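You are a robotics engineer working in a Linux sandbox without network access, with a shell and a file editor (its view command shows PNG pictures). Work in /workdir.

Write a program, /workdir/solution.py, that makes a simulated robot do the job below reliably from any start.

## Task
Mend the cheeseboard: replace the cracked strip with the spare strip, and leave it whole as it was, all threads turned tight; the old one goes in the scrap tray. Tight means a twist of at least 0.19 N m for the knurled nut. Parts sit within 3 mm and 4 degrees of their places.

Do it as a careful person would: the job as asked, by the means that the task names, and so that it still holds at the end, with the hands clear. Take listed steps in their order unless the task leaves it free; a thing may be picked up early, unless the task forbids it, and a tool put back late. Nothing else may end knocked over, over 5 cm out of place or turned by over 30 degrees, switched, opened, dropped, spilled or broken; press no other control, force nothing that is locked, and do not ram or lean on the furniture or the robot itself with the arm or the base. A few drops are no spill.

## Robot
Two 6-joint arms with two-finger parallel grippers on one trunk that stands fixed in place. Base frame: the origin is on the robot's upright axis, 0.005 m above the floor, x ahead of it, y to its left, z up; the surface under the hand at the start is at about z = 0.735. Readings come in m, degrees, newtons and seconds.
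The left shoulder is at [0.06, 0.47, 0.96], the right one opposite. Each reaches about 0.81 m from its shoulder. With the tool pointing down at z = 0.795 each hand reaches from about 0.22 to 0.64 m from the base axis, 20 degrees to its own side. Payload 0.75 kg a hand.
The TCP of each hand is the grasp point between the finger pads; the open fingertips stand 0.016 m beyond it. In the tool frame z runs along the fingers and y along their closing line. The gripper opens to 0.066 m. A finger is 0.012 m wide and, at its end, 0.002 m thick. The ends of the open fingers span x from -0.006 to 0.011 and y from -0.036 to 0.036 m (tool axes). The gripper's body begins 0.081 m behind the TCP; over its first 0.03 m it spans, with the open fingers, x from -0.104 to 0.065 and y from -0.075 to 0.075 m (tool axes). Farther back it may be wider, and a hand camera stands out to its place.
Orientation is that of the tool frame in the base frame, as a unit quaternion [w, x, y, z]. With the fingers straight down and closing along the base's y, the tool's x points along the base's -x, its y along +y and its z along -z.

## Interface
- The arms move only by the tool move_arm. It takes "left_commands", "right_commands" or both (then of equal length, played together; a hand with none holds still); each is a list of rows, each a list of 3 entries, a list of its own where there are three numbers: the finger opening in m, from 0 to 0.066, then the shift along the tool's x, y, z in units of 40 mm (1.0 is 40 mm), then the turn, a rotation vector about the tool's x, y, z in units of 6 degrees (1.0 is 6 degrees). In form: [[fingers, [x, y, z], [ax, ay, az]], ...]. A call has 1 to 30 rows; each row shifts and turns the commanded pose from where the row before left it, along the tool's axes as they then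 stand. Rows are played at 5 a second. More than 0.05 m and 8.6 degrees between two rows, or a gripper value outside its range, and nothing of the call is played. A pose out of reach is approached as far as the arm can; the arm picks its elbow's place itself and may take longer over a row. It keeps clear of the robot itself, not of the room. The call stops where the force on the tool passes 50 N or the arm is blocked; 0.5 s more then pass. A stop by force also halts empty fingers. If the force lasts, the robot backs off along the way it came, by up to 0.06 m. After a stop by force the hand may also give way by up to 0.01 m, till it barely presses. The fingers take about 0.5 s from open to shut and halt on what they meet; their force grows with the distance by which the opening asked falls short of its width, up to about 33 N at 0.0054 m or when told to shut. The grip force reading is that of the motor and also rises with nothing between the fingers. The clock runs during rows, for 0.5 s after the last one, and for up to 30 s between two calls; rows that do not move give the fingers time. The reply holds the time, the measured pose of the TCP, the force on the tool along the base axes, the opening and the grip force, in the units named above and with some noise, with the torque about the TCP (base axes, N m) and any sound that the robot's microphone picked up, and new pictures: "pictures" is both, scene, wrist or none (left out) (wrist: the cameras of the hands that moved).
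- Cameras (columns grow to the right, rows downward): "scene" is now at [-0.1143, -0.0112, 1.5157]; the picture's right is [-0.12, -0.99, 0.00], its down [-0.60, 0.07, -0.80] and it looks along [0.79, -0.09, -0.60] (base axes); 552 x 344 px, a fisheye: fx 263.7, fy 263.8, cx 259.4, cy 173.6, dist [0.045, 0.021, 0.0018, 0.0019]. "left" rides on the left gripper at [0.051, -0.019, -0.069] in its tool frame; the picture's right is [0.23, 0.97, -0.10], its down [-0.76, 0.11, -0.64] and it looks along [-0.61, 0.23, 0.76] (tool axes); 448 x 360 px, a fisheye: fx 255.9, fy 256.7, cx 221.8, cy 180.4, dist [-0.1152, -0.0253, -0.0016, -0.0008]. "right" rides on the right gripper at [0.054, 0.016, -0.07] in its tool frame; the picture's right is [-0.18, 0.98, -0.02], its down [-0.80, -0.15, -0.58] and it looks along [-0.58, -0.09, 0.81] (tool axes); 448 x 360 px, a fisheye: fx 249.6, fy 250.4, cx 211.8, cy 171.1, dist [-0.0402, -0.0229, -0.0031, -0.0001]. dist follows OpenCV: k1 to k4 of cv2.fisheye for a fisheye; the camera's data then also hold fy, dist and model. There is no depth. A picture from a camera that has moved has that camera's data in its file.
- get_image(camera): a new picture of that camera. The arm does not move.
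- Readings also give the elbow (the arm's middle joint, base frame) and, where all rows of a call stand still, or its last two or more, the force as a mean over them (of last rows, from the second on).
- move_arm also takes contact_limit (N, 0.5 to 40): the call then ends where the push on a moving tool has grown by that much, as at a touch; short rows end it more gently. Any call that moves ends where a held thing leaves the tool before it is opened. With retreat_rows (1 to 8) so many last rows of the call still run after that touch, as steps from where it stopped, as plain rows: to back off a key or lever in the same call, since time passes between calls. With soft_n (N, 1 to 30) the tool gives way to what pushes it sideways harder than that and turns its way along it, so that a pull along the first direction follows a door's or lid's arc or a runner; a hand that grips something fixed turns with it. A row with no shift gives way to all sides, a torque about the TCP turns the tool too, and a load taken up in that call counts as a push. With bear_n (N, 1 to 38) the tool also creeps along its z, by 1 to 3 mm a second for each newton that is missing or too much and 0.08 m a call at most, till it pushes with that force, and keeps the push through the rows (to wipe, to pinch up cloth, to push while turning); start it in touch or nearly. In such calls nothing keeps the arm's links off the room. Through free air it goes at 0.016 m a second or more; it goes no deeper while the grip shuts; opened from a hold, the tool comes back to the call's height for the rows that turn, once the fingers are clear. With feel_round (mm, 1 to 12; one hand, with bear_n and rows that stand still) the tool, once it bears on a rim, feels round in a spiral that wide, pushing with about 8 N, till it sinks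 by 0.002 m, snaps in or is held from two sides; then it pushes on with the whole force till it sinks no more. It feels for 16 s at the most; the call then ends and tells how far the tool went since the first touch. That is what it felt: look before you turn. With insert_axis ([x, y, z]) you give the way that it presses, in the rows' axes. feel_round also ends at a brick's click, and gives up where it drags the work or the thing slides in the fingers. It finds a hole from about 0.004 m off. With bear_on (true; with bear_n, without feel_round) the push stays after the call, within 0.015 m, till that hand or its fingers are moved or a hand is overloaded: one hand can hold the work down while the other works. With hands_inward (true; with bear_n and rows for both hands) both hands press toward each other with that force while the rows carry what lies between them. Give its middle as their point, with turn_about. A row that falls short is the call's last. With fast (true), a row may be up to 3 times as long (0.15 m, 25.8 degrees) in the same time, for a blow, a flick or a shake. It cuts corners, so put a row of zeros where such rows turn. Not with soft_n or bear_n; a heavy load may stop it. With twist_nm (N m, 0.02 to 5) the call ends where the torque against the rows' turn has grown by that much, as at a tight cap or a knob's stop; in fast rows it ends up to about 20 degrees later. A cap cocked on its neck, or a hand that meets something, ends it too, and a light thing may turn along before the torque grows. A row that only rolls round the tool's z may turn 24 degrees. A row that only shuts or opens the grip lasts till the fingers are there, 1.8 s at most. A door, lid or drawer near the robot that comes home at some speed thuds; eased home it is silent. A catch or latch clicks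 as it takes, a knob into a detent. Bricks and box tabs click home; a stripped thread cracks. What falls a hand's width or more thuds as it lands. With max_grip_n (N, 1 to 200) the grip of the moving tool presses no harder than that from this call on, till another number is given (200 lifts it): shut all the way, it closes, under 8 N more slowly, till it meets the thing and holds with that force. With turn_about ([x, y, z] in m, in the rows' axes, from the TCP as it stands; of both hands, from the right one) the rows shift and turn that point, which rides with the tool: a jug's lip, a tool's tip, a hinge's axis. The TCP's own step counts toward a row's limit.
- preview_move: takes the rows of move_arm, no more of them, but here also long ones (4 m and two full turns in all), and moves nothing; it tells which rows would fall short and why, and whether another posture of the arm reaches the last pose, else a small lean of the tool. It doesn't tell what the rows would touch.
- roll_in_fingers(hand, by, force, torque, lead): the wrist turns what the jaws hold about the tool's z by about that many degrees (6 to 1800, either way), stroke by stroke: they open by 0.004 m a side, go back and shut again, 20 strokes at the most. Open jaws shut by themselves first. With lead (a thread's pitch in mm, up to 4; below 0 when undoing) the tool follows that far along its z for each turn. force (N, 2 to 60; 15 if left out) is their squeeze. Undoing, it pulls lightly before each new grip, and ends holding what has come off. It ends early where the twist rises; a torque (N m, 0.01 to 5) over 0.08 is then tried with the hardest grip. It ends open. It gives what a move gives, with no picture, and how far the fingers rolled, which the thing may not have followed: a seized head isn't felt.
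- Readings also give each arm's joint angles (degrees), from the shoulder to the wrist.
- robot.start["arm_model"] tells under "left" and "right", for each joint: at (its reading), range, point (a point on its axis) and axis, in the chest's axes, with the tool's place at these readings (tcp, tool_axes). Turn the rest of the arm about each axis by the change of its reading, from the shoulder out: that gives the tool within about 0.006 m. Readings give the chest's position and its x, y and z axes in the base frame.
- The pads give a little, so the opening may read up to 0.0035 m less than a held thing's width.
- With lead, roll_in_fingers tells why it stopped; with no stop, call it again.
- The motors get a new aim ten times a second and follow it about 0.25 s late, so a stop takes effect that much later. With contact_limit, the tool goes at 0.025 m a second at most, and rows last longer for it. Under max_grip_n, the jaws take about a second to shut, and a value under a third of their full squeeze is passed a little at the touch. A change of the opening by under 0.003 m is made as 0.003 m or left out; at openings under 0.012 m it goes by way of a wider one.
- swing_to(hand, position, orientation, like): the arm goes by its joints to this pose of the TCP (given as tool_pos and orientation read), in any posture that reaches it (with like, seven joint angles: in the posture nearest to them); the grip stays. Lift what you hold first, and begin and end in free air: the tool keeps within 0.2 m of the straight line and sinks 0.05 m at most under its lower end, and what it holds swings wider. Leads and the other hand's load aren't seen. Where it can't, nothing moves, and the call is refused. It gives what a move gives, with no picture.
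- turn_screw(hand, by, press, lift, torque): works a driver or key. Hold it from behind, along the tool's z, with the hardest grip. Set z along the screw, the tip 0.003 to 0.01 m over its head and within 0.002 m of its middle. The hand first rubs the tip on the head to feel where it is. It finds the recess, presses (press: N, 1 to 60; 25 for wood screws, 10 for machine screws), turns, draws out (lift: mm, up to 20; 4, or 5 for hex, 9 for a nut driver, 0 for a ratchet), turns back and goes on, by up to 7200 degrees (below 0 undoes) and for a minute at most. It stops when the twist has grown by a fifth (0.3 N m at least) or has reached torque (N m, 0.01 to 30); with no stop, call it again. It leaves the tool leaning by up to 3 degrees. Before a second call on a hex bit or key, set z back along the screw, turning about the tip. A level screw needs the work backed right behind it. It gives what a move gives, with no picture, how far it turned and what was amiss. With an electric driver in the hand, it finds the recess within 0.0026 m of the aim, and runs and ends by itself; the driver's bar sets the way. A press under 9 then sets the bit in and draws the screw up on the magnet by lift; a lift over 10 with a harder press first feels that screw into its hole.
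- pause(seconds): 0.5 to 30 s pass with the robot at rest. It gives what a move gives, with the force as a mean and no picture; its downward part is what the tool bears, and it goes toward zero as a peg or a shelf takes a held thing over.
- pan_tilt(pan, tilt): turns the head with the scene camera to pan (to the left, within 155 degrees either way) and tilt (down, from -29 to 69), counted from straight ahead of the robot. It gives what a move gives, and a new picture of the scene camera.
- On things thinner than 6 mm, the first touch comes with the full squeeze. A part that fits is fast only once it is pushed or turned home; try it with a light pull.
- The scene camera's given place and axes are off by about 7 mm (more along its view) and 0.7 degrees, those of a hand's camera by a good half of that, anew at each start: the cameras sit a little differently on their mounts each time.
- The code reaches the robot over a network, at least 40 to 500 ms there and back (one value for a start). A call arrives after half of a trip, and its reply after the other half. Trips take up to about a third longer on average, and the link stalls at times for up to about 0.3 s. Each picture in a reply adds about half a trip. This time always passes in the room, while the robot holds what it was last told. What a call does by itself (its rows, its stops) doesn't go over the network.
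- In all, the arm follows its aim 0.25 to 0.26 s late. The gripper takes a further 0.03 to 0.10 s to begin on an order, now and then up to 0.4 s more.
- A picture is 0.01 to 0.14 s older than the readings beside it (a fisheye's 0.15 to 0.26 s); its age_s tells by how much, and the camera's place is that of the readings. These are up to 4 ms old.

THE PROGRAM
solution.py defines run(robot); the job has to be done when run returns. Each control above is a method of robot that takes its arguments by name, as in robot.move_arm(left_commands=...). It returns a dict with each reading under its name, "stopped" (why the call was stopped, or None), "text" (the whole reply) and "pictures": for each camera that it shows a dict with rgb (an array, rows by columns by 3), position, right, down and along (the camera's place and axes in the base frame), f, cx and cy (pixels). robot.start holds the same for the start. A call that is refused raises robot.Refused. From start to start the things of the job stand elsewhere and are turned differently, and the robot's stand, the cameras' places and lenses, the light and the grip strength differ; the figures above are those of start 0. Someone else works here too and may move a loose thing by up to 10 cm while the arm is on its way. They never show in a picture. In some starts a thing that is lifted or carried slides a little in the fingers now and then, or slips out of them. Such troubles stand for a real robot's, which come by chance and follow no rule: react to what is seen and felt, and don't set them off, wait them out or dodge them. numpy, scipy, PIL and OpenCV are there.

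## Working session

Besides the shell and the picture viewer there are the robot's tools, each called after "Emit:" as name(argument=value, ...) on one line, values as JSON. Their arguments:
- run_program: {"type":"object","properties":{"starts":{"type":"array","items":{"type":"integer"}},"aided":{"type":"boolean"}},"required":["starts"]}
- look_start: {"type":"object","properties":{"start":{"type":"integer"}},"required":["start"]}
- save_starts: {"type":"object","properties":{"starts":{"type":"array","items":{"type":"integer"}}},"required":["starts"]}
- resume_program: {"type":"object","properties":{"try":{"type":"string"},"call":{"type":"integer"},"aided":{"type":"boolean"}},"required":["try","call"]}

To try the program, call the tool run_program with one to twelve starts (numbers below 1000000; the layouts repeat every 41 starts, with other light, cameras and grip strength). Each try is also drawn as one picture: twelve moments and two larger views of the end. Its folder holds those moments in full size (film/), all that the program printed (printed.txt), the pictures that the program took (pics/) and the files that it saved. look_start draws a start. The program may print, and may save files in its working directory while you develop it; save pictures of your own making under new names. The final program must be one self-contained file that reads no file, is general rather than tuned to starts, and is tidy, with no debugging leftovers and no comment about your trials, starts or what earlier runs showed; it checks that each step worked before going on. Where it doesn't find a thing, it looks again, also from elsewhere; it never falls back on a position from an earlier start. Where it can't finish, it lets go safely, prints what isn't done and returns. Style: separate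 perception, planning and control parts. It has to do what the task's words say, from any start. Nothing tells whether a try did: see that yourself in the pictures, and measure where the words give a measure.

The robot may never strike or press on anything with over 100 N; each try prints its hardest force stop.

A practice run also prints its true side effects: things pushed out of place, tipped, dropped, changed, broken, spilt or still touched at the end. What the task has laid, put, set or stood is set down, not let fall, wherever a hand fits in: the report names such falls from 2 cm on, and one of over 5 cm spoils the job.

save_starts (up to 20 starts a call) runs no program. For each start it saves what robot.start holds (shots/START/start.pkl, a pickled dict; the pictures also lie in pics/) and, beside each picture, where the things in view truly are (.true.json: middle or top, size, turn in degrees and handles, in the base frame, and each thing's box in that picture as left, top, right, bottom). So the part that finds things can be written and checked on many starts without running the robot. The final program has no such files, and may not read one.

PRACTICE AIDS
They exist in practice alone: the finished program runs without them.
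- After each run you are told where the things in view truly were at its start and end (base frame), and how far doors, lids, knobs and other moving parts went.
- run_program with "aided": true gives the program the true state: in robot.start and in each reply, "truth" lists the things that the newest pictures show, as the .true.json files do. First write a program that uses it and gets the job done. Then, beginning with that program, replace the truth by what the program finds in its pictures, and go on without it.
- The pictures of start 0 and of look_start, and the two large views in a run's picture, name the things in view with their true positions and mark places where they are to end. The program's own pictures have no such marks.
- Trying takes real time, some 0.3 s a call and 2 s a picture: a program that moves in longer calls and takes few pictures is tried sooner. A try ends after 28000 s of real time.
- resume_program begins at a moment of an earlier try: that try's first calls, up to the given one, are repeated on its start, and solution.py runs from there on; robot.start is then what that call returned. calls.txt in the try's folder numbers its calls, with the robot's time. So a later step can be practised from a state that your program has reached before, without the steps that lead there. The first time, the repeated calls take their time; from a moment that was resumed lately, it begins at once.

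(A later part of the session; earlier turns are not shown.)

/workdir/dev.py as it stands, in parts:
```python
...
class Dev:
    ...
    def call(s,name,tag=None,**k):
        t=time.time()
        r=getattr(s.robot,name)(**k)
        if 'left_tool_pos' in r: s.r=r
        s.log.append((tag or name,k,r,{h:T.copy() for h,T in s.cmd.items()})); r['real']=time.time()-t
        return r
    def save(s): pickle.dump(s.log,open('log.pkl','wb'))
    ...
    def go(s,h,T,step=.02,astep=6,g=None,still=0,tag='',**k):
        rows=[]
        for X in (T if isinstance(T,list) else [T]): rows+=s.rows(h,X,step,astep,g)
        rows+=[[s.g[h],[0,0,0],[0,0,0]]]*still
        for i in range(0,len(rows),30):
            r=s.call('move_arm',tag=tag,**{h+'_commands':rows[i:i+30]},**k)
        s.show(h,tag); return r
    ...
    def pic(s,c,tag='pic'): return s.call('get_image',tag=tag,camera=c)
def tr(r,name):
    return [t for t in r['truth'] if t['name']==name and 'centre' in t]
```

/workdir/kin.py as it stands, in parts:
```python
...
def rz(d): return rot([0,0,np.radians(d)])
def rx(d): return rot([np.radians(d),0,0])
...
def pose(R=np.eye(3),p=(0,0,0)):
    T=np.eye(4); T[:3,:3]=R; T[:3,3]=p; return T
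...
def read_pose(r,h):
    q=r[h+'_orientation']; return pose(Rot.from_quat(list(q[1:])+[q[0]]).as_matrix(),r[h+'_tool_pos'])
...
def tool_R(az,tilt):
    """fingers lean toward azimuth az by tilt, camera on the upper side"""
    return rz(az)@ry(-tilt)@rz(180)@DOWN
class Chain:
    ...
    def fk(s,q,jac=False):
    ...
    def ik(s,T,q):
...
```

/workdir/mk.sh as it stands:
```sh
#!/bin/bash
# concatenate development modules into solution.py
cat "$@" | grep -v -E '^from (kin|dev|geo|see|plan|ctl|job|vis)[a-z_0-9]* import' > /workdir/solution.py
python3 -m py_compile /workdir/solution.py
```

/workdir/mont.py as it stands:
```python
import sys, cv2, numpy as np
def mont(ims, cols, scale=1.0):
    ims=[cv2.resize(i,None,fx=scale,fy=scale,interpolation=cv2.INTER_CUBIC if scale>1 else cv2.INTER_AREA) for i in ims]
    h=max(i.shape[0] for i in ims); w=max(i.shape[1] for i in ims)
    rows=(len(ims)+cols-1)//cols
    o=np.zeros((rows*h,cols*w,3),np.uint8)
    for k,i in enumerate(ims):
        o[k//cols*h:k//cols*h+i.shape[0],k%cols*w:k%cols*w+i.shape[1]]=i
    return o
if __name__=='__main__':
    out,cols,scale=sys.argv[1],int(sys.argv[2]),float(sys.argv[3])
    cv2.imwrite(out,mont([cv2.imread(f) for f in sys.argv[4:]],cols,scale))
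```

```bash
cd /workdir; ls runs/005_start1 runs/005_start1/pics; grep -v -E '^(left|right|chest|head|clock)' runs/005_start1/printed.txt | cut -c1-400 | head -48; python3 mont.py v/a.png 3 1.4 runs/005_start1/pics/*_left.png
```

```text
runs/005_start1:
calls.txt
film
film.png
log.pkl
pics
printed.txt
solution.py

runs/005_start1/pics:
000_left.json
000_left.png
000_right.json
000_right.png
000_scene.json
000_scene.png
006_left.json
006_left.png
023_left.json
023_left.png
038_left.json
038_left.png
053_left.json
053_left.png
056_right.json
056_right.png
057_scene.json
057_scene.png
059_left.json
059_left.png
061_left.json
061_left.png
064_left.json
064_left.png
066_left.json
066_left.png
069_left.json
069_left.png
071_left.json
071_left.png
/workdir/runs/005_start1 <class 'list'> [{'name': 'rod strip', 'centre': [0.4, 0.103, 0.836], 'size': [0.209, 0.021, 0.181], 'yaw': -83.0, 'tilt': 0, 'foot_top_z': [0.745, 0.926]}, {'name': 'padauk board strip', 'centre': [0.4, 0.103, 0.78], 'size': [0.209, 0.021, 0.013], 'yaw': -83.0, 'tilt': 0, 'foot_top_z': [0.774, 0.787]}]
1 zero l t 0.8 p [ 312.4  167.  1060. ] err [-0.2 -0.3  0. ] [0. 0. 0.] F [-0.2, -0.4, 0.1] [0.07, 0.0, 0.03] g 0.066 0.1  0.5
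dict_keys(['stopped', 'text', 'clock', 'left_tool_pos', 'left_orientation', 'left_wrist_force', 'left_mean force', 'left_ft_torque', 'left_grip_width', 'left_grip_force', 'left_joint angles', 'left_elbow', 'right_tool_pos', 'right_orientation', 'right_wrist_force', 'right_mean force', 'right_ft_torque', 'right_grip_width', 'right_grip_force', 'right_joint angles', 'right_elbow', "left joints allow
2 zero l t 1.6 p [ 312.4  167.  1060. ] err [-0.2 -0.3  0. ] [0. 0. 0.] F [0.2, -0.1, -0.4] [0.04, -0.05, 0.02] g 0.066 0.2  0.5
3 zero l t 2.5 p [ 312.4  167.  1060. ] err [-0.2 -0.3  0. ] [0. 0. 0.] F [-0.2, 0.2, 0.1] [0.03, -0.01, 0.01] g 0.066 0.0  0.5
4 over l t 7.0 p [400.  102.5 992.7] err [ 0.  -0.5  6.7] [-0.41 -0.46 -0.2 ] F [1.0, 0.6, 2.4] [0.07, 0.21, -0.12] g 0.066 0.0  2.5
taken dict_keys(['stopped', 'text', 'taken', 'truth', 'pictures', 'real']) 0.8366391658782959
6 zero l t 8.0 p [400.  102.5 992.7] err [ 0.  -0.5  6.7] [-0.41 -0.46 -0.2 ] F [1.2, -0.1, 2.4] [0.04, 0.19, -0.13] g 0.066 0.0  0.5
7 zero l t 8.8 p [400.  102.5 992.7] err [ 0.  -0.5  6.7] [-0.41 -0.46 -0.2 ] F [1.2, -0.4, 3.2] [0.03, 0.14, -0.14] g 0.066 0.0  0.5
8 ax0 l t 9.7 p [400.4 102.6 990.3] err [-1.6 -0.4  4.3] [-0.21 -0.25 -0.11] F [-4.4, 1.7, -1.1] [-0.07, -0.01, 0.04] g 0.066 0.0  0.5
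9 ax0 l t 10.5 p [400.9 102.5 989.1] err [-3.1 -0.5  3.1] [-0.14 -0.16 -0.13] F [-6.1, 4.3, -2.0] [-0.12, -0.11, 0.14] g 0.066 0.2  0.5
10 ax0 l t 11.4 p [403.5 103.5 989.3] err [-2.5  0.5  3.3] [-0.14 -0.11  0.02] F [-6.0, 3.3, -1.8] [-0.14, -0.11, 0.12] g 0.066 0.0  0.4
11 ax0 l t 12.2 p [405.2 103.1 989. ] err [-2.8  0.1  3. ] [-0.14 -0.11  0.02] F [-6.2, 3.7, -1.5] [-0.1, -0.18, 0.12] g 0.066 0.0  0.4
12 ax0 l t 13.1 p [407.6 104.1 988.2] err [-2.4  1.1  2.2] [-0.07 -0.14  0.2 ] F [-6.2, 3.9, -1.8] [-0.04, -0.13, 0.1] g 0.066 0.0  0.8
13 ax0 l t 13.9 p [409.9 103.6 989.1] err [-2.1  0.6  3.1] [-0.15 -0.06  0.18] F [-6.4, 2.9, -2.5] [-0.09, -0.16, 0.09] g 0.066 0.1  0.4
14 ax0 l t 14.7 p [409.9 103.6 989.1] err [-0.1  0.6  3.1] [-0.15 -0.06  0.18] F [-1.0, 1.1, -0.3] [-0.04, -0.04, 0.04] g 0.066 0.0  0.4
15 ax0 l t 15.6 p [409.9 103.7 989. ] err [1.9 0.7 3. ] [-0.15 -0.06  0.18] F [2.6, -1.7, 1.7] [0.02, 0.13, -0.06] g 0.066 0.0  0.4
16 ax0 l t 16.4 p [407.7 103.7 986.4] err [1.7 0.7 0.4] [0.1  0.16 0.03] F [4.1, -2.3, 2.2] [0.07, 0.18, -0.08] g 0.066 0.0  0.4
17 ax0 l t 17.3 p [405.6 103.3 983.9] err [ 1.6  0.3 -2.1] [ 0.24  0.32 -0.02] F [5.5, -2.4, 3.0] [0.1, 0.17, -0.11] g 0.066 0.0  0.4
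18 ax0 l t 18.1 p [403.8 102.7 982.1] err [ 1.8 -0.3 -3.9] [ 0.34  0.38 -0.13] F [5.4, -2.1, 0.5] [0.06, 0.18, -0.15] g 0.066 0.0  0.7
19 ax0 l t 18.9 p [401.7 102.9 979.5] err [ 1.7 -0.1 -6.5] [ 0.47  0.75 -0.07] F [5.9, -4.3, 0.4] [0.04, 0.18, -0.12] g 0.066 0.0  0.4
21 ax1 l t 20.0 p [400.2 103.8 977.3] err [ 0.2 -1.2 -8.7] [ 0.71  1.02 -0.07] F [5.6, -4.6, 0.2] [0.08, 0.1, -0.09] g 0.066 0.0  0.5
22 ax1 l t 20.8 p [399.9 105.1 976.1] err [-0.1 -1.9 -9.9] [ 0.89  1.   -0.15] F [6.2, -6.3, 0.1] [0.07, 0.04, -0.07] g 0.066 0.0  0.4
23 ax1 l t 21.7 p [399.9 107.2 975.9] err [ -0.1  -1.8 -10.1] [ 0.89  1.   -0.15] F [6.4, -5.9, 0.4] [0.09, 0.06, -0.08] g 0.066 0.0  0.4
24 ax1 l t 22.5 p [400.2 109.2 976.1] err [ 0.2 -1.8 -9.9] [ 0.74  0.99 -0.15] F [7.1, -5.1, -0.2] [0.08, 0.04, -0.05] g 0.066 0.1  0.4
25 ax1 l t 23.4 p [400.6 111.3 976.2] err [ 0.6 -1.7 -9.8] [0.82 0.97 0.03] F [6.5, -5.5, -0.2] [0.03, 0.03, -0.05] g 0.066 0.1  0.8
26 ax1 l t 24.2 p [399.9 113.3 976.5] err [-0.1 -1.7 -9.5] [0.82 0.97 0.03] F [7.2, -4.6, 0.7] [0.07, 0.02, -0.01] g 0.066 0.1  0.4
27 ax1 l t 25.0 p [399.9 113.3 976.5] err [-0.1  0.3 -9.5] [0.82 0.97 0.03] F [3.3, -2.3, -0.9] [0.05, 0.0, 0.0] g 0.066 0.1  0.4
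28 ax1 l t 25.9 p [399.7 113.1 976.5] err [-0.3  2.1 -9.5] [0.71 1.07 0.09] F [-0.1, 0.9, -2.8] [-0.02, 0.02, -0.03] g 0.066 0.0  0.7
29 ax1 l t 26.7 p [398.6 111.3 977.1] err [-1.4  2.3 -8.9] [ 0.81  1.13 -0.02] F [-1.2, 1.5, -2.1] [0.01, 0.12, -0.08] g 0.066 0.0  0.4
30 ax1 l t 27.6 p [398.6 109.9 978.8] err [-1.4  2.9 -7.2] [ 0.64  0.94 -0.04] F [-2.7, 1.9, -2.1] [0.01, 0.14, -0.08] g 0.066 0.0  0.4
31 ax1 l t 28.4 p [398.2 107.4 981.1] err [-1.8  2.4 -4.9] [0.49 0.77 0.  ] F [-2.0, 3.4, -2.3] [0.06, 0.2, -0.1] g 0.066 0.0  0.8
32 ax1 l t 29.2 p [398.7 105.8 982.8] err [-1.3  2.8 -3.2] [ 0.33  0.58 -0.02] F [-3.6, 3.7, -1.8] [0.03, 0.15, -0.1] g 0.066 0.2  0.5
34 ax2 l t 30.3 p [398.6 104.9 983.9] err [-1.4  1.9 -4.1] [ 0.33  0.58 -0.02] F [-3.0, 3.7, -1.1] [-0.03, 0.03, 0.02] g 0.066 0.0  0.6
35 ax2 l t 31.1 p [399.6 104.7 985.7] err [-0.4  1.7 -4.3] [0.34 0.33 0.23] F [-3.5, 3.6, -2.2] [-0.09, -0.13, 0.14] g 0.066 0.2  0.6
36 ax2 l t 32.0 p [400.2 104.2 987.2] err [ 0.2  1.2 -4.8] [0.34 0.33 0.23] F [-2.6, 3.0, -3.0] [-0.14, -0.12, 0.11] g 0.066 0.1  0.6
37 ax2 l t 32.8 p [399.7 104.2 988.2] err [-0.3  1.2 -5.8] [0.51 0.46 0.1 ] F [-3.1, 2.8, -2.9] [-0.14, -0.18, 0.14] g 0.066 0.1  0.6
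38 ax2 l t 33.7 p [399.9 104.4 989. ] err [-0.1  1.4 -7. ] [0.5  0.62 0.05] F [-2.1, 2.1, -3.6] [-0.13, -0.14, 0.11] g 0.066 0.0  0.9
39 ax2 l t 34.5 p [399.7 104.3 989.9] err [-0.3  1.3 -8.1] [0.57 0.75 0.18] F [-3.0, 1.7, -4.0] [-0.1, -0.16, 0.11] g 0.066 0.0  0.6
40 ax2 l t 35.4 p [399.7 104.3 989.9] err [-0.3  1.3 -6.1] [0.57 0.75 0.18] F [0.5, -0.2, -0.5] [0.03, 0.03, -0.03] g 0.066 0.0  0.5
41 ax2 l t 36.2 p [400.  104.1 990.1] err [ 0.   1.1 -3.9] [0.48 0.64 0.13] F [3.1, -1.0, 0.6] [0.12, 0.16, -0.13] g 0.066 0.1  0.5
42 ax2 l t 37.0 p [400.8 103.8 990.2] err [ 0.8  0.8 -1.8] [0.42 0.36 0.05] F [3.4, -1.0, 0.5] [0.16, 0.14, -0.12] g 0.066 0.0  0.5
43 ax2 l t 37.9 p [401.1 103.4 990.1] err [1.1 0.4 0.1] [0.17 0.24 0.  ] F [3.0, -1.9, 1.6] [0.11, 0.16, -0.12] g 0.066 0.0  0.5
44 ax2 l t 38.7 p [401.1 103.2 989.5] err [1.1 0.2 1.5] [0.02 0.08 0.05] F [3.6, -1.7, 2.5] [0.11, 0.14, -0.14] g 0.066 0.2  0.8
45 ax2 l t 39.6 p [401.  103.4 988.9] err [1.  0.4 2.9] [-0.05 -0.01  0.07] F [2.4, -1.1, 1.7] [0.16, 0.12, -0.1] g 0.066 0.1  0.5
47 obs r t 45.0 p [322.4 -55.6 932.3] err [ 2.4  1.4 16.3] [-3.05 -2.43  5.72] F [1.1, 1.6, 3.3] [-0.2, 0.1, 0.04] g 0.066 0.0  2.9
50  l t 48.1 p [400.2 175.8 958.4] err [ 0.2 -2.2 -7.6] [ 0.46  0.9  -0.12] F [6.0, -3.7, -0.9] [0.03, 0.02, 0.0] g 0.066 0.0  0.9
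52  l t 49.9 p [400.4 176.3 958.9] err [ 0.4 -1.7 -7.1] [ 0.24  0.76 -0.25] F [6.0, -3.5, -1.8] [0.04, -0.02, -0.03] g 0.0216 0.0  0.9
```

View /workdir/v/a.png

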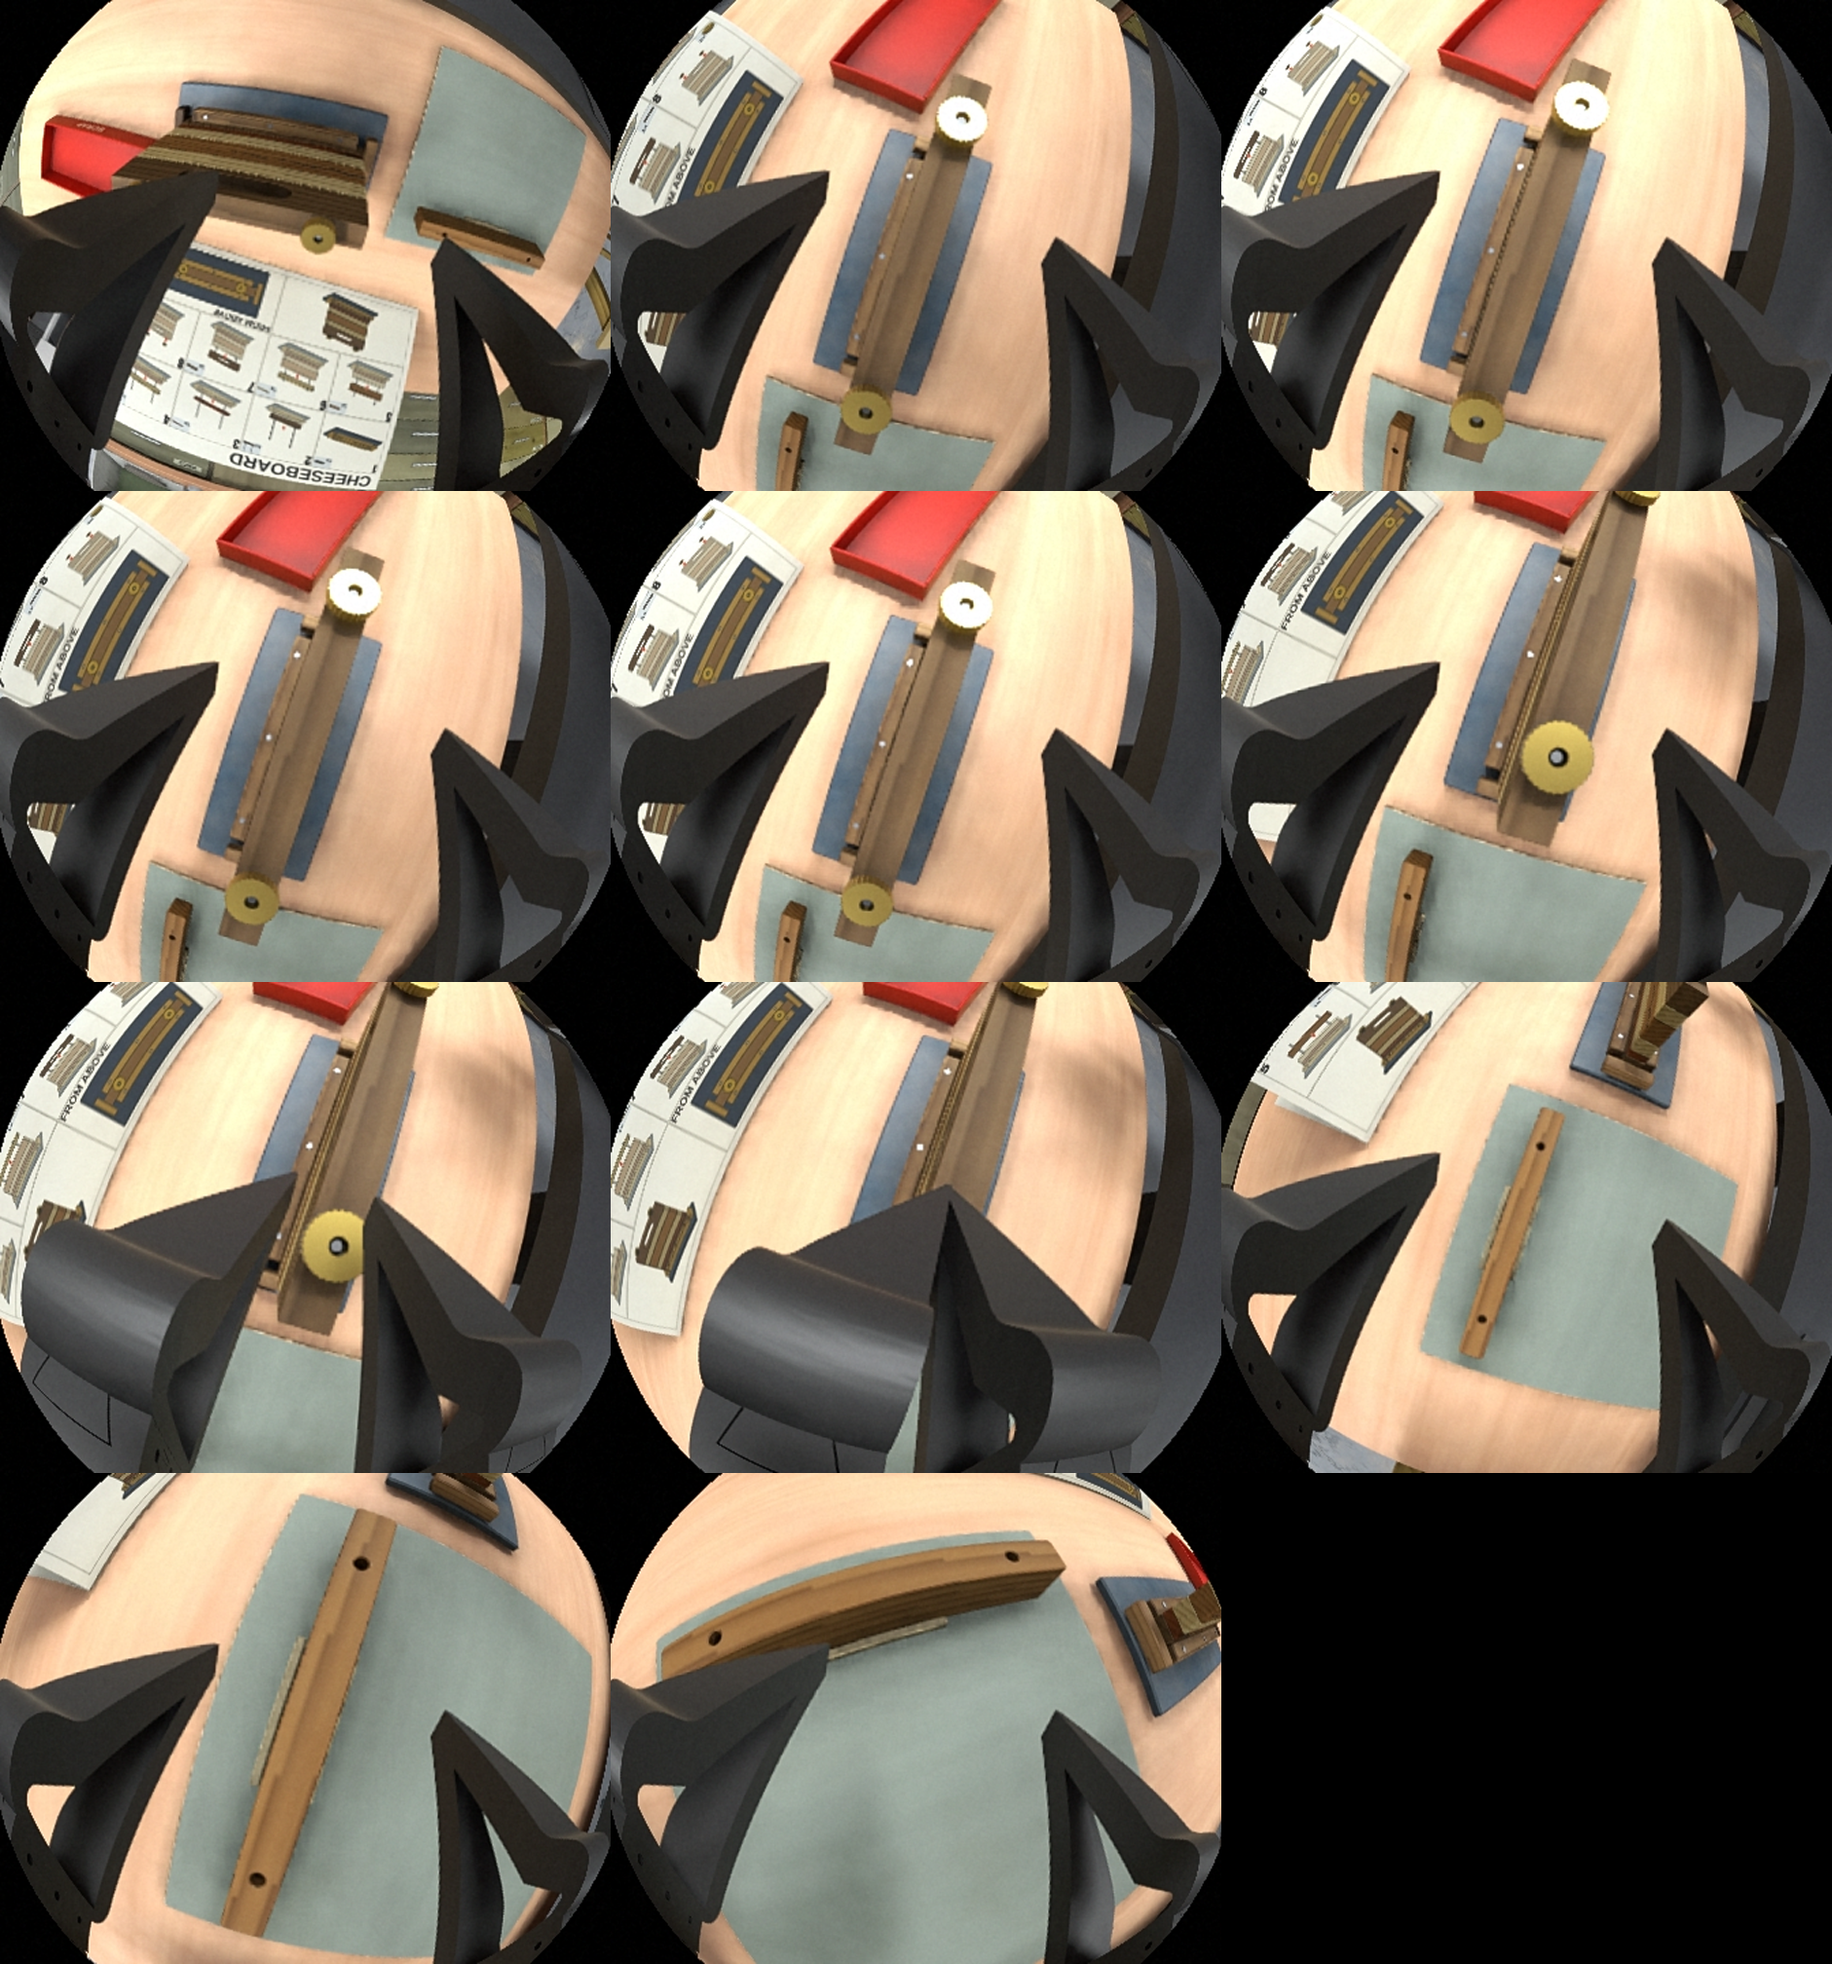

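```bash
cd /workdir; grep -i -m4 -E "allow|mean" runs/005_start1/printed.txt | cut -c1-700; cat > /tmp/j.py <<'E'
import sys; sys.path.insert(0,'/workdir')
from dev import *
L=pickle.load(open('runs/005_start1/log.pkl','rb'))
ch=Chain(L[0][2],'left')
for i,(tag,k,r,cmd) in enumerate(L):
    if cmd is None or 'left_tool_pos' not in r: continue
    q=np.array(r['left_joint angles']); T=read_pose(r,'left'); F,J=ch.fk(q,True)
    qc=ch.ik(cmd['left'],q); qm=ch.ik(T,q)
    tau=J.T@np.r_[r['left_wrist_force'],r['left_ft_torque']]
    k=[0,1,3,4,5,6]
    print(i,tag,q[k],'fk',(F[:3,3]-T[:3,3])*1000,'lag',(qc-qm)[k],'tau',tau[k])
E
python3 /tmp/j.py; python3 mont.py v/a.png 2 2 runs/005_start1/pics/056_right.png runs/005_start1/pics/057_scene.png
```

```text
left_mean force: [-0.14, -0.01, -0.19]
right_mean force: [-3.4, -5.85, -3.98]
left joints allow a turn about the tool's z of: [220.0, -120.0]
dict_keys(['stopped', 'text', 'clock', 'left_tool_pos', 'left_orientation', 'left_wrist_force', 'left_mean force', 'left_ft_torque', 'left_grip_width', 'left_grip_force', 'left_joint angles', 'left_elbow', 'right_tool_pos', 'right_orientation', 'right_wrist_force', 'right_mean force', 'right_ft_torque', 'right_grip_width', 'right_grip_force', 'right_joint angles', 'right_elbow', "left joints allow a turn about the tool's z of", 'chest position', 'chest axes', 'head pan, tilt', 'truth', 'pictures', 'real'])
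1 zero [50.2  7.2 80.9  0.1 92.6 50.1] fk [-0.37  0.06  0.38] lag [-0.05 -0.02  0.03 -0.   -0.01 -0.05] tau [ 0.13  0.03 -0.01  0.04  0.02  0.03]
2 zero [50.2  7.2 80.9  0.1 92.6 50.1] fk [-0.37  0.06  0.38] lag [-0.05 -0.02  0.03 -0.   -0.01 -0.05] tau [-0.06  0.18  0.08 -0.08 -0.04  0.02]
3 zero [50.2  7.2 80.9  0.1 92.6 50.1] fk [-0.37  0.06  0.38] lag [-0.05 -0.02  0.03 -0.   -0.01 -0.05] tau [ 0.   -0.05  0.04 -0.02  0.07  0.01]
4 over [ 37.5  12.4  94.5  33.1  50.5 117.9] fk [ 0.4   0.26 -0.21] lag [ 0.    0.52  0.4   0.02 -0.37  0.01] tau [-0.45 -0.96 -0.79  0.1  -0.04  0.02]
6 zero [ 37.5  12.4  94.5  33.1  50.5 117.9] fk [ 0.4   0.26 -0.21] lag [ 0.    0.52  0.4   0.02 -0.37  0.01] tau [-0.28 -0.98 -0.97  0.18 -0.13  0.  ]
7 zero [ 37.5  12.4  94.5  33.1  50.5 117.9] fk [ 0.4   0.26 -0.21] lag [ 0.    0.52  0.4   0.02 -0.37  0.01] tau [-0.16 -1.41 -1.35  0.25 -0.23 -0.03]
8 ax0 [ 37.5  12.6  94.5  33.   50.5 118. ] fk [0.19 0.3  0.33] lag [-0.15  0.54 -0.01  0.08 -0.15 -0.18] tau [1.   0.35 1.48 0.03 0.91 0.03]
9 ax0 [ 37.5  12.8  94.5  33.   50.5 118. ] fk [-0.22  0.34 -0.2 ] lag [-0.29  0.62 -0.34  0.07  0.02 -0.2 ] tau [ 0.63  0.61  2.45 -0.24  1.26  0.06]
10 ax0 [ 37.2  13.1  94.   33.   50.7 118. ] fk [ 0.31 -0.1   0.04] lag [-0.14  0.68 -0.38  0.06 -0.02 -0.24] tau [ 0.95  0.52  2.18 -0.1   1.18  0.04]
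11 ax0 [ 37.1  13.4  93.6  33.   50.9 118. ] fk [ 0.11 -0.05  0.13] lag [-0.21  0.66 -0.42  0.05  0.06 -0.27] tau [ 0.88  0.33  2.14 -0.19  1.19 -0.  ]
12 ax0 [ 36.8  13.7  93.3  33.   51.1 117.8] fk [0.15 0.07 0.06] lag [-0.13  0.71 -0.63  0.12  0.23 -0.31] tau [ 0.81  0.56  2.35 -0.26  1.28  0.01]
13 ax0 [ 36.7  14.   92.7  33.   51.3 117.8] fk [ 0.05 -0.28  0.22] lag [-0.11  0.64 -0.38  0.06  0.04 -0.35] tau [ 1.24  0.87  2.44 -0.17  1.27 -0.01]
14 ax0 [ 36.7  14.   92.7  33.   51.3 117.8] fk [ 0.05 -0.28  0.22] lag [ 0.05  0.35  0.05  0.06 -0.16 -0.28] tau [-0.06  0.05  0.42 -0.08  0.19  0.01]
15 ax0 [ 36.7  14.   92.7  33.   51.3 117.8] fk [ 0.05 -0.38  0.32] lag [ 0.23  0.07  0.44  0.05 -0.35 -0.18] tau [-0.3  -0.64 -1.28  0.23 -0.53  0.03]
16 ax0 [ 36.8  14.   93.2  33.   51.2 117.8] fk [ 0.19  0.22 -0.2 ] lag [ 0.22 -0.22  0.45  0.09 -0.45 -0.08] tau [-0.62 -0.79 -1.79  0.24 -0.79  0.03]
17 ax0 [ 37.   14.   93.6  33.   51.  117.8] fk [ 0.25  0.27 -0.07] lag [ 0.17 -0.49  0.41  0.07 -0.37 -0.02] tau [-1.08 -1.16 -2.38  0.2  -1.08  0.  ]
18 ax0 [ 37.2  14.   93.9  33.   50.8 117.8] fk [0.36 0.28 0.  ] lag [ 0.13 -0.76  0.48  0.06 -0.31  0.09] tau [-1.11  0.05 -1.42 -0.01 -0.9  -0.02]
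19 ax0 [ 37.4  14.   94.3  33.   50.7 118. ] fk [ 0.08 -0.13  0.15] lag [ 0.18 -1.03  0.41 -0.06 -0.36  0.1 ] tau [-0.58  0.11 -1.85  0.24 -1.13  0.  ]
21 ax1 [ 37.5  14.   94.7  33.   50.6 118. ] fk [-0.17 -0.62 -0.1 ] lag [-0.08 -1.22  0.35  0.11 -0.31 -0.26] tau [-0.4   0.15 -1.82  0.21 -1.15 -0.02]
22 ax1 [ 37.3  13.9  95.   33.   50.6 117.7] fk [0.3  0.11 0.06] lag [-0.23 -1.38  0.4   0.31 -0.24 -0.38] tau [-0.05  0.17 -2.24  0.36 -1.41 -0.04]
23 ax1 [ 37.1  13.7  95.4  33.2  50.6 117.4] fk [-0.12 -0.08 -0.27] lag [-0.22 -1.38  0.36  0.3  -0.21 -0.34] tau [-0.24  0.04 -2.31  0.32 -1.41 -0.04]
24 ax1 [ 36.9  13.4  95.7  33.3  50.5 117.1] fk [-0.09 -0.32  0.43] lag [-0.16 -1.38  0.33  0.08 -0.15 -0.14] tau [-0.78  0.32 -2.13  0.15 -1.49 -0.02]
25 ax1 [ 36.6  13.2  96.   33.5  50.5 116.7] fk [ 0.06 -0.2   0.42] lag [-0.18 -1.38  0.37  0.28 -0.1  -0.43] tau [-0.41  0.28 -2.11  0.27 -1.43 -0.03]
26 ax1 [ 36.4  12.9  96.4  33.6  50.5 116.5] fk [ 0.37 -0.08  0.29] lag [-0.24 -1.26  0.26  0.31 -0.06 -0.5 ] tau [-0.99 -0.14 -2.43  0.18 -1.57 -0.  ]
27 ax1 [ 36.4  12.9  96.4  33.6  50.5 116.5] fk [ 0.37 -0.08  0.29] lag [-0.01 -1.05 -0.04  0.19 -0.11 -0.2 ] tau [-0.39  0.53 -0.7  -0.01 -0.67 -0.  ]
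28 ax1 [ 36.4  12.9  96.4  33.6  50.5 116.7] fk [0.57 0.12 0.29] lag [ 0.22 -0.83 -0.39 -0.1  -0.13  0.12] tau [-0.24  1.35  1.18 -0.31  0.23 -0.01]
29 ax1 [ 36.7  12.9  96.3  33.5  50.6 117. ] fk [-0.06  0.17  0.09] lag [ 0.16 -0.68 -0.44  0.03 -0.32 -0.  ] tau [ 0.    1.09  1.35 -0.25  0.54  0.  ]
30 ax1 [ 36.9  12.9  96.1  33.4  50.6 117.2] fk [-0.49  0.05 -0.49] lag [ 0.24 -0.41 -0.56 -0.08 -0.29  0.19] tau [ 0.41  1.08  1.74 -0.2   0.86  0.01]
31 ax1 [ 37.2  12.9  95.7  33.2  50.6 117.7] fk [-0.34  0.1  -0.54] lag [ 0.14 -0.16 -0.51 -0.03 -0.28  0.  ] tau [-0.32  1.24  1.97 -0.44  0.9   0.03]
32 ax1 [ 37.3  12.9  95.3  33.1  50.6 117.8] fk [0.05 0.23 0.16] lag [ 0.24  0.01 -0.5  -0.12 -0.3   0.18] tau [ 0.16  0.9   2.1  -0.34  1.14  0.  ]
34 ax2 [ 37.4  12.9  95.1  32.9  50.5 118.2] fk [0.75 0.32 0.16] lag [ 0.13 -0.12 -0.48 -0.14 -0.14  0.16] tau [-0.18  0.43  1.59 -0.31  0.82  0.04]
35 ax2 [ 37.4  12.9  94.8  32.8  50.6 118.4] fk [0.59 0.01 0.04] lag [ 0.08 -0.13 -0.52  0.06  0.24 -0.05] tau [-0.09  0.8   1.91 -0.36  0.76  0.04]
36 ax2 [ 37.5  12.9  94.5  32.6  50.9 118.7] fk [-0.36 -0.18 -0.1 ] lag [ 0.07 -0.3  -0.38  0.05  0.27 -0.04] tau [-0.18  1.19  1.9  -0.37  0.61  0.03]
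37 ax2 [ 37.5  12.9  94.3  32.5  51.3 118.8] fk [-0.34 -0.12 -0.34] lag [ 0.04 -0.4  -0.36  0.13  0.12 -0.05] tau [ 0.04  1.08  1.88 -0.34  0.62  0.02]
38 ax2 [ 37.5  12.9  94.   32.3  51.6 119.1] fk [-0.25 -0.4   0.22] lag [ 0.13 -0.54 -0.39 -0.06  0.08  0.16] tau [-0.05  1.5   1.87 -0.36  0.49  0.02]
39 ax2 [ 37.5  12.9  93.8  32.2  51.9 119.4] fk [-0.21 -0.32  0.17] lag [ 0.08 -0.61 -0.48 -0.03  0.17 -0.01] tau [ 0.41  1.68  2.13 -0.32  0.65  0.  ]
40 ax2 [ 37.5  12.9  93.8  32.2  51.9 119.4] fk [-0.21 -0.32  0.17] lag [ 0.08 -0.5  -0.23  0.12 -0.13 -0.25] tau [-0.09  0.3   0.1  -0.06 -0.03 -0.01]
41 ax2 [ 37.5  12.9  93.8  32.2  51.8 119.2] fk [-0.19 -0.22  0.07] lag [ 0.1  -0.4   0.02  0.18 -0.34 -0.32] tau [-0.67 -0.   -0.78 -0.06 -0.42 -0.02]
42 ax2 [ 37.5  12.9  93.8  32.3  51.5 119. ] fk [-0.14 -0.43  0.4 ] lag [ 0.1  -0.33  0.31  0.33 -0.44 -0.34] tau [-0.79  0.06 -0.8  -0.12 -0.48 -0.03]
43 ax2 [ 37.5  12.9  93.9  32.5  51.3 118.7] fk [-0.35 -0.38  0.33] lag [ 0.14 -0.23  0.44  0.15 -0.49 -0.19] tau [-0.33 -0.49 -1.28  0.15 -0.52 -0.01]
44 ax2 [ 37.5  12.9  94.2  32.7  50.9 118.5] fk [-0.32 -0.19 -0.33] lag [ 0.12 -0.07  0.42  0.13 -0.39 -0.22] tau [-0.6  -0.94 -1.72  0.14 -0.67 -0.04]
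45 ax2 [ 37.5  12.9  94.3  32.8  50.7 118.3] fk [-0.03 -0.52 -0.04] lag [ 0.13  0.1   0.42  0.16 -0.44 -0.27] tau [-0.41 -0.57 -1.08  0.04 -0.39 -0.02]
47 obs [ 37.5  12.9  94.4  32.8  50.7 118.3] fk [-0.27 -0.26 -0.49] lag [ 0.12  0.1   0.38  0.14 -0.4  -0.25] tau [-0.67 -0.57 -1.26  0.02 -0.53 -0.04]
49 pan_tilt [ 37.5  12.9  94.4  32.8  50.7 118.3] fk [-0.27 -0.26 -0.49] lag [ 0.12  0.1   0.38  0.14 -0.4  -0.25] tau [-0.78 -0.69 -1.42  0.05 -0.6  -0.  ]
50 move_arm [ 28.6   8.3 106.8  38.7  50.1 104.2] fk [-0.46 -0.1  -0.08] lag [-0.25 -1.24  0.33  0.05 -0.01 -0.2 ] tau [-0.51  0.42 -1.71  0.24 -1.2   0.01]
52 move_arm [ 28.4   8.2 106.9  39.   50.1 103.7] fk [-0.19  0.18  0.05] lag [-0.09 -1.15  0.22 -0.29 -0.01  0.34] tau [-0.54  0.78 -1.4   0.1  -1.19 -0.04]
54 move_arm [ 28.4   8.2 106.9  39.2  50.1 103.3] fk [-0.36  0.05 -0.05] lag [-0.09 -1.08  0.12 -0.5   0.17  0.6 ] tau [ 0.02  0.23 -1.68  0.32 -1.03 -0.04]
56 move_arm [ -8.2   3.2 112.3  39.5  70.5  73.3] fk [-0.07 -0.03  0.17] lag [ 0.08  0.45 -0.74 -0.89 -0.08  0.26] tau [ 0.69  0.21  1.82 -0.27  0.87  0.03]
58 move_arm [ -8.3  19.8 120.   48.9  52.8  53.5] fk [-0.13 -0.24  0.06] lag [ 0.16  0.39  0.34 -0.47 -0.81  0.22] tau [-0.26 -0.83 -0.81  0.16  0.09 -0.03]
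60 move_arm [ -2.9   8.8 158.6 138.8  39.9  11.8] fk [-0.09 -0.06 -0.06] lag [-0.36 -0.67  0.3  -0.02 -0.21 -0.75] tau [-1.11  0.86 -1.07  0.54 -0.62  0.01]
```

View /workdir/v/a.png

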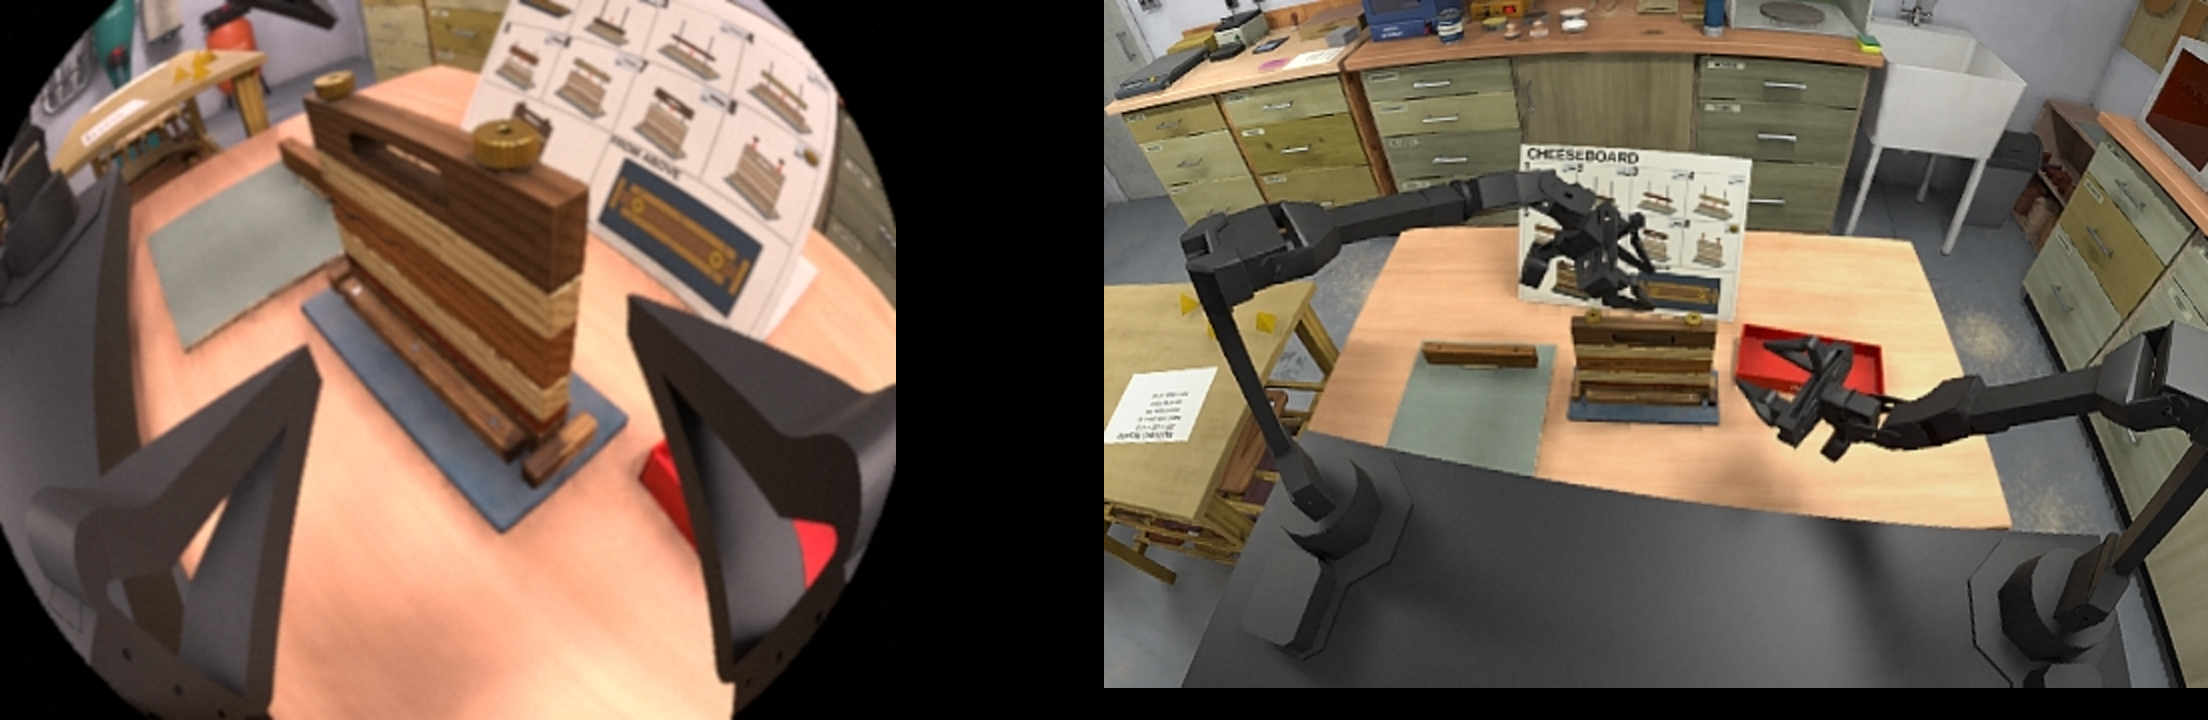

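```bash
cd /workdir; cat > exp2.py <<'E'
from dev import *
def run(robot):
    d=Dev(robot)
    try:
        hs=tr(robot.start,'handle strip')[0]; top=np.array([*hs['centre'][:2],hs['foot_top_z'][1]]); yaw=hs['yaw']
        B=rz(yaw)
        ch=Chain(robot.start,'left')
        d.go('right',pose(d.cmd['right'][:3,:3],[.28,-.3,1.08]))
        d.call('pan_tilt',pan=10,tilt=50)
        def view(az,tilt,off,g=None,roll=0):
            T=pose(B@rx(roll)@tool_R(az,tilt),top+B@np.array(off))
            if ch.ik(T,d.r['left_joint angles']) is None: print('skip',az,tilt,off); return
            d.go('left',T,g=g,still=2); d.pic('left')
        view(0,36,[0,0,.09])
        view(0,36,[0,0,.05])
        view(0,36,[0,0.03,.07],g=.03)
        view(0,36,[0,0,.05],g=.066)
        view(0,36,[0,-0.03,.07])
        view(0,36,[0,0,.05])
        view(0,36,[0.04,0,.07])
        view(0,36,[0,0,.05])
        for az in (-30,0,30,60,90,120): view(az,30,[.075,0,.06])
        for az in (120,75,30,-15,-60): view(az,30,[-.075,0,.06])
        for az in (-20,30,80,130,180,230): view(az,0,[-.075,0,.06])
        view(120,20,[0,-.03,.1])
        view(60,55,[0,-.10,.03])
        view(30,65,[-.12,-.06,.05])
        view(0,55,[-.10,0,.07])
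        view(0,36,[-.0,0,.08],roll=20)
        view(0,36,[-.03,0,.08],roll=-20)
        view(0,36,[-.03,0,.16])
        view(0,36,[-.15,0,.10])
        view(0,50,[-.25,0,.0])
        view(0,50,[-.25,0,.0],g=0.0)
        view(0,50,[-.25,0,.0],g=0.02)
    finally: d.save()
E
./mk.sh kin.py dev.py exp2.py; python3 - <<'E'
import cv2,sys
sys.path.insert(0,'/workdir')
from mont import mont
p='/workdir/runs/005_start1/pics/'
a=cv2.imread(p+'059_left.png')[130:270,160:300]; b=cv2.imread(p+'069_left.png')[0:140,200:340]; c=cv2.imread(p+'056_right.png')
cv2.imwrite('/workdir/v/a.png',mont([a,b,c[20:160,160:300],c[135:275,180:320]],2,5))
E
```

```text
(no output)
```

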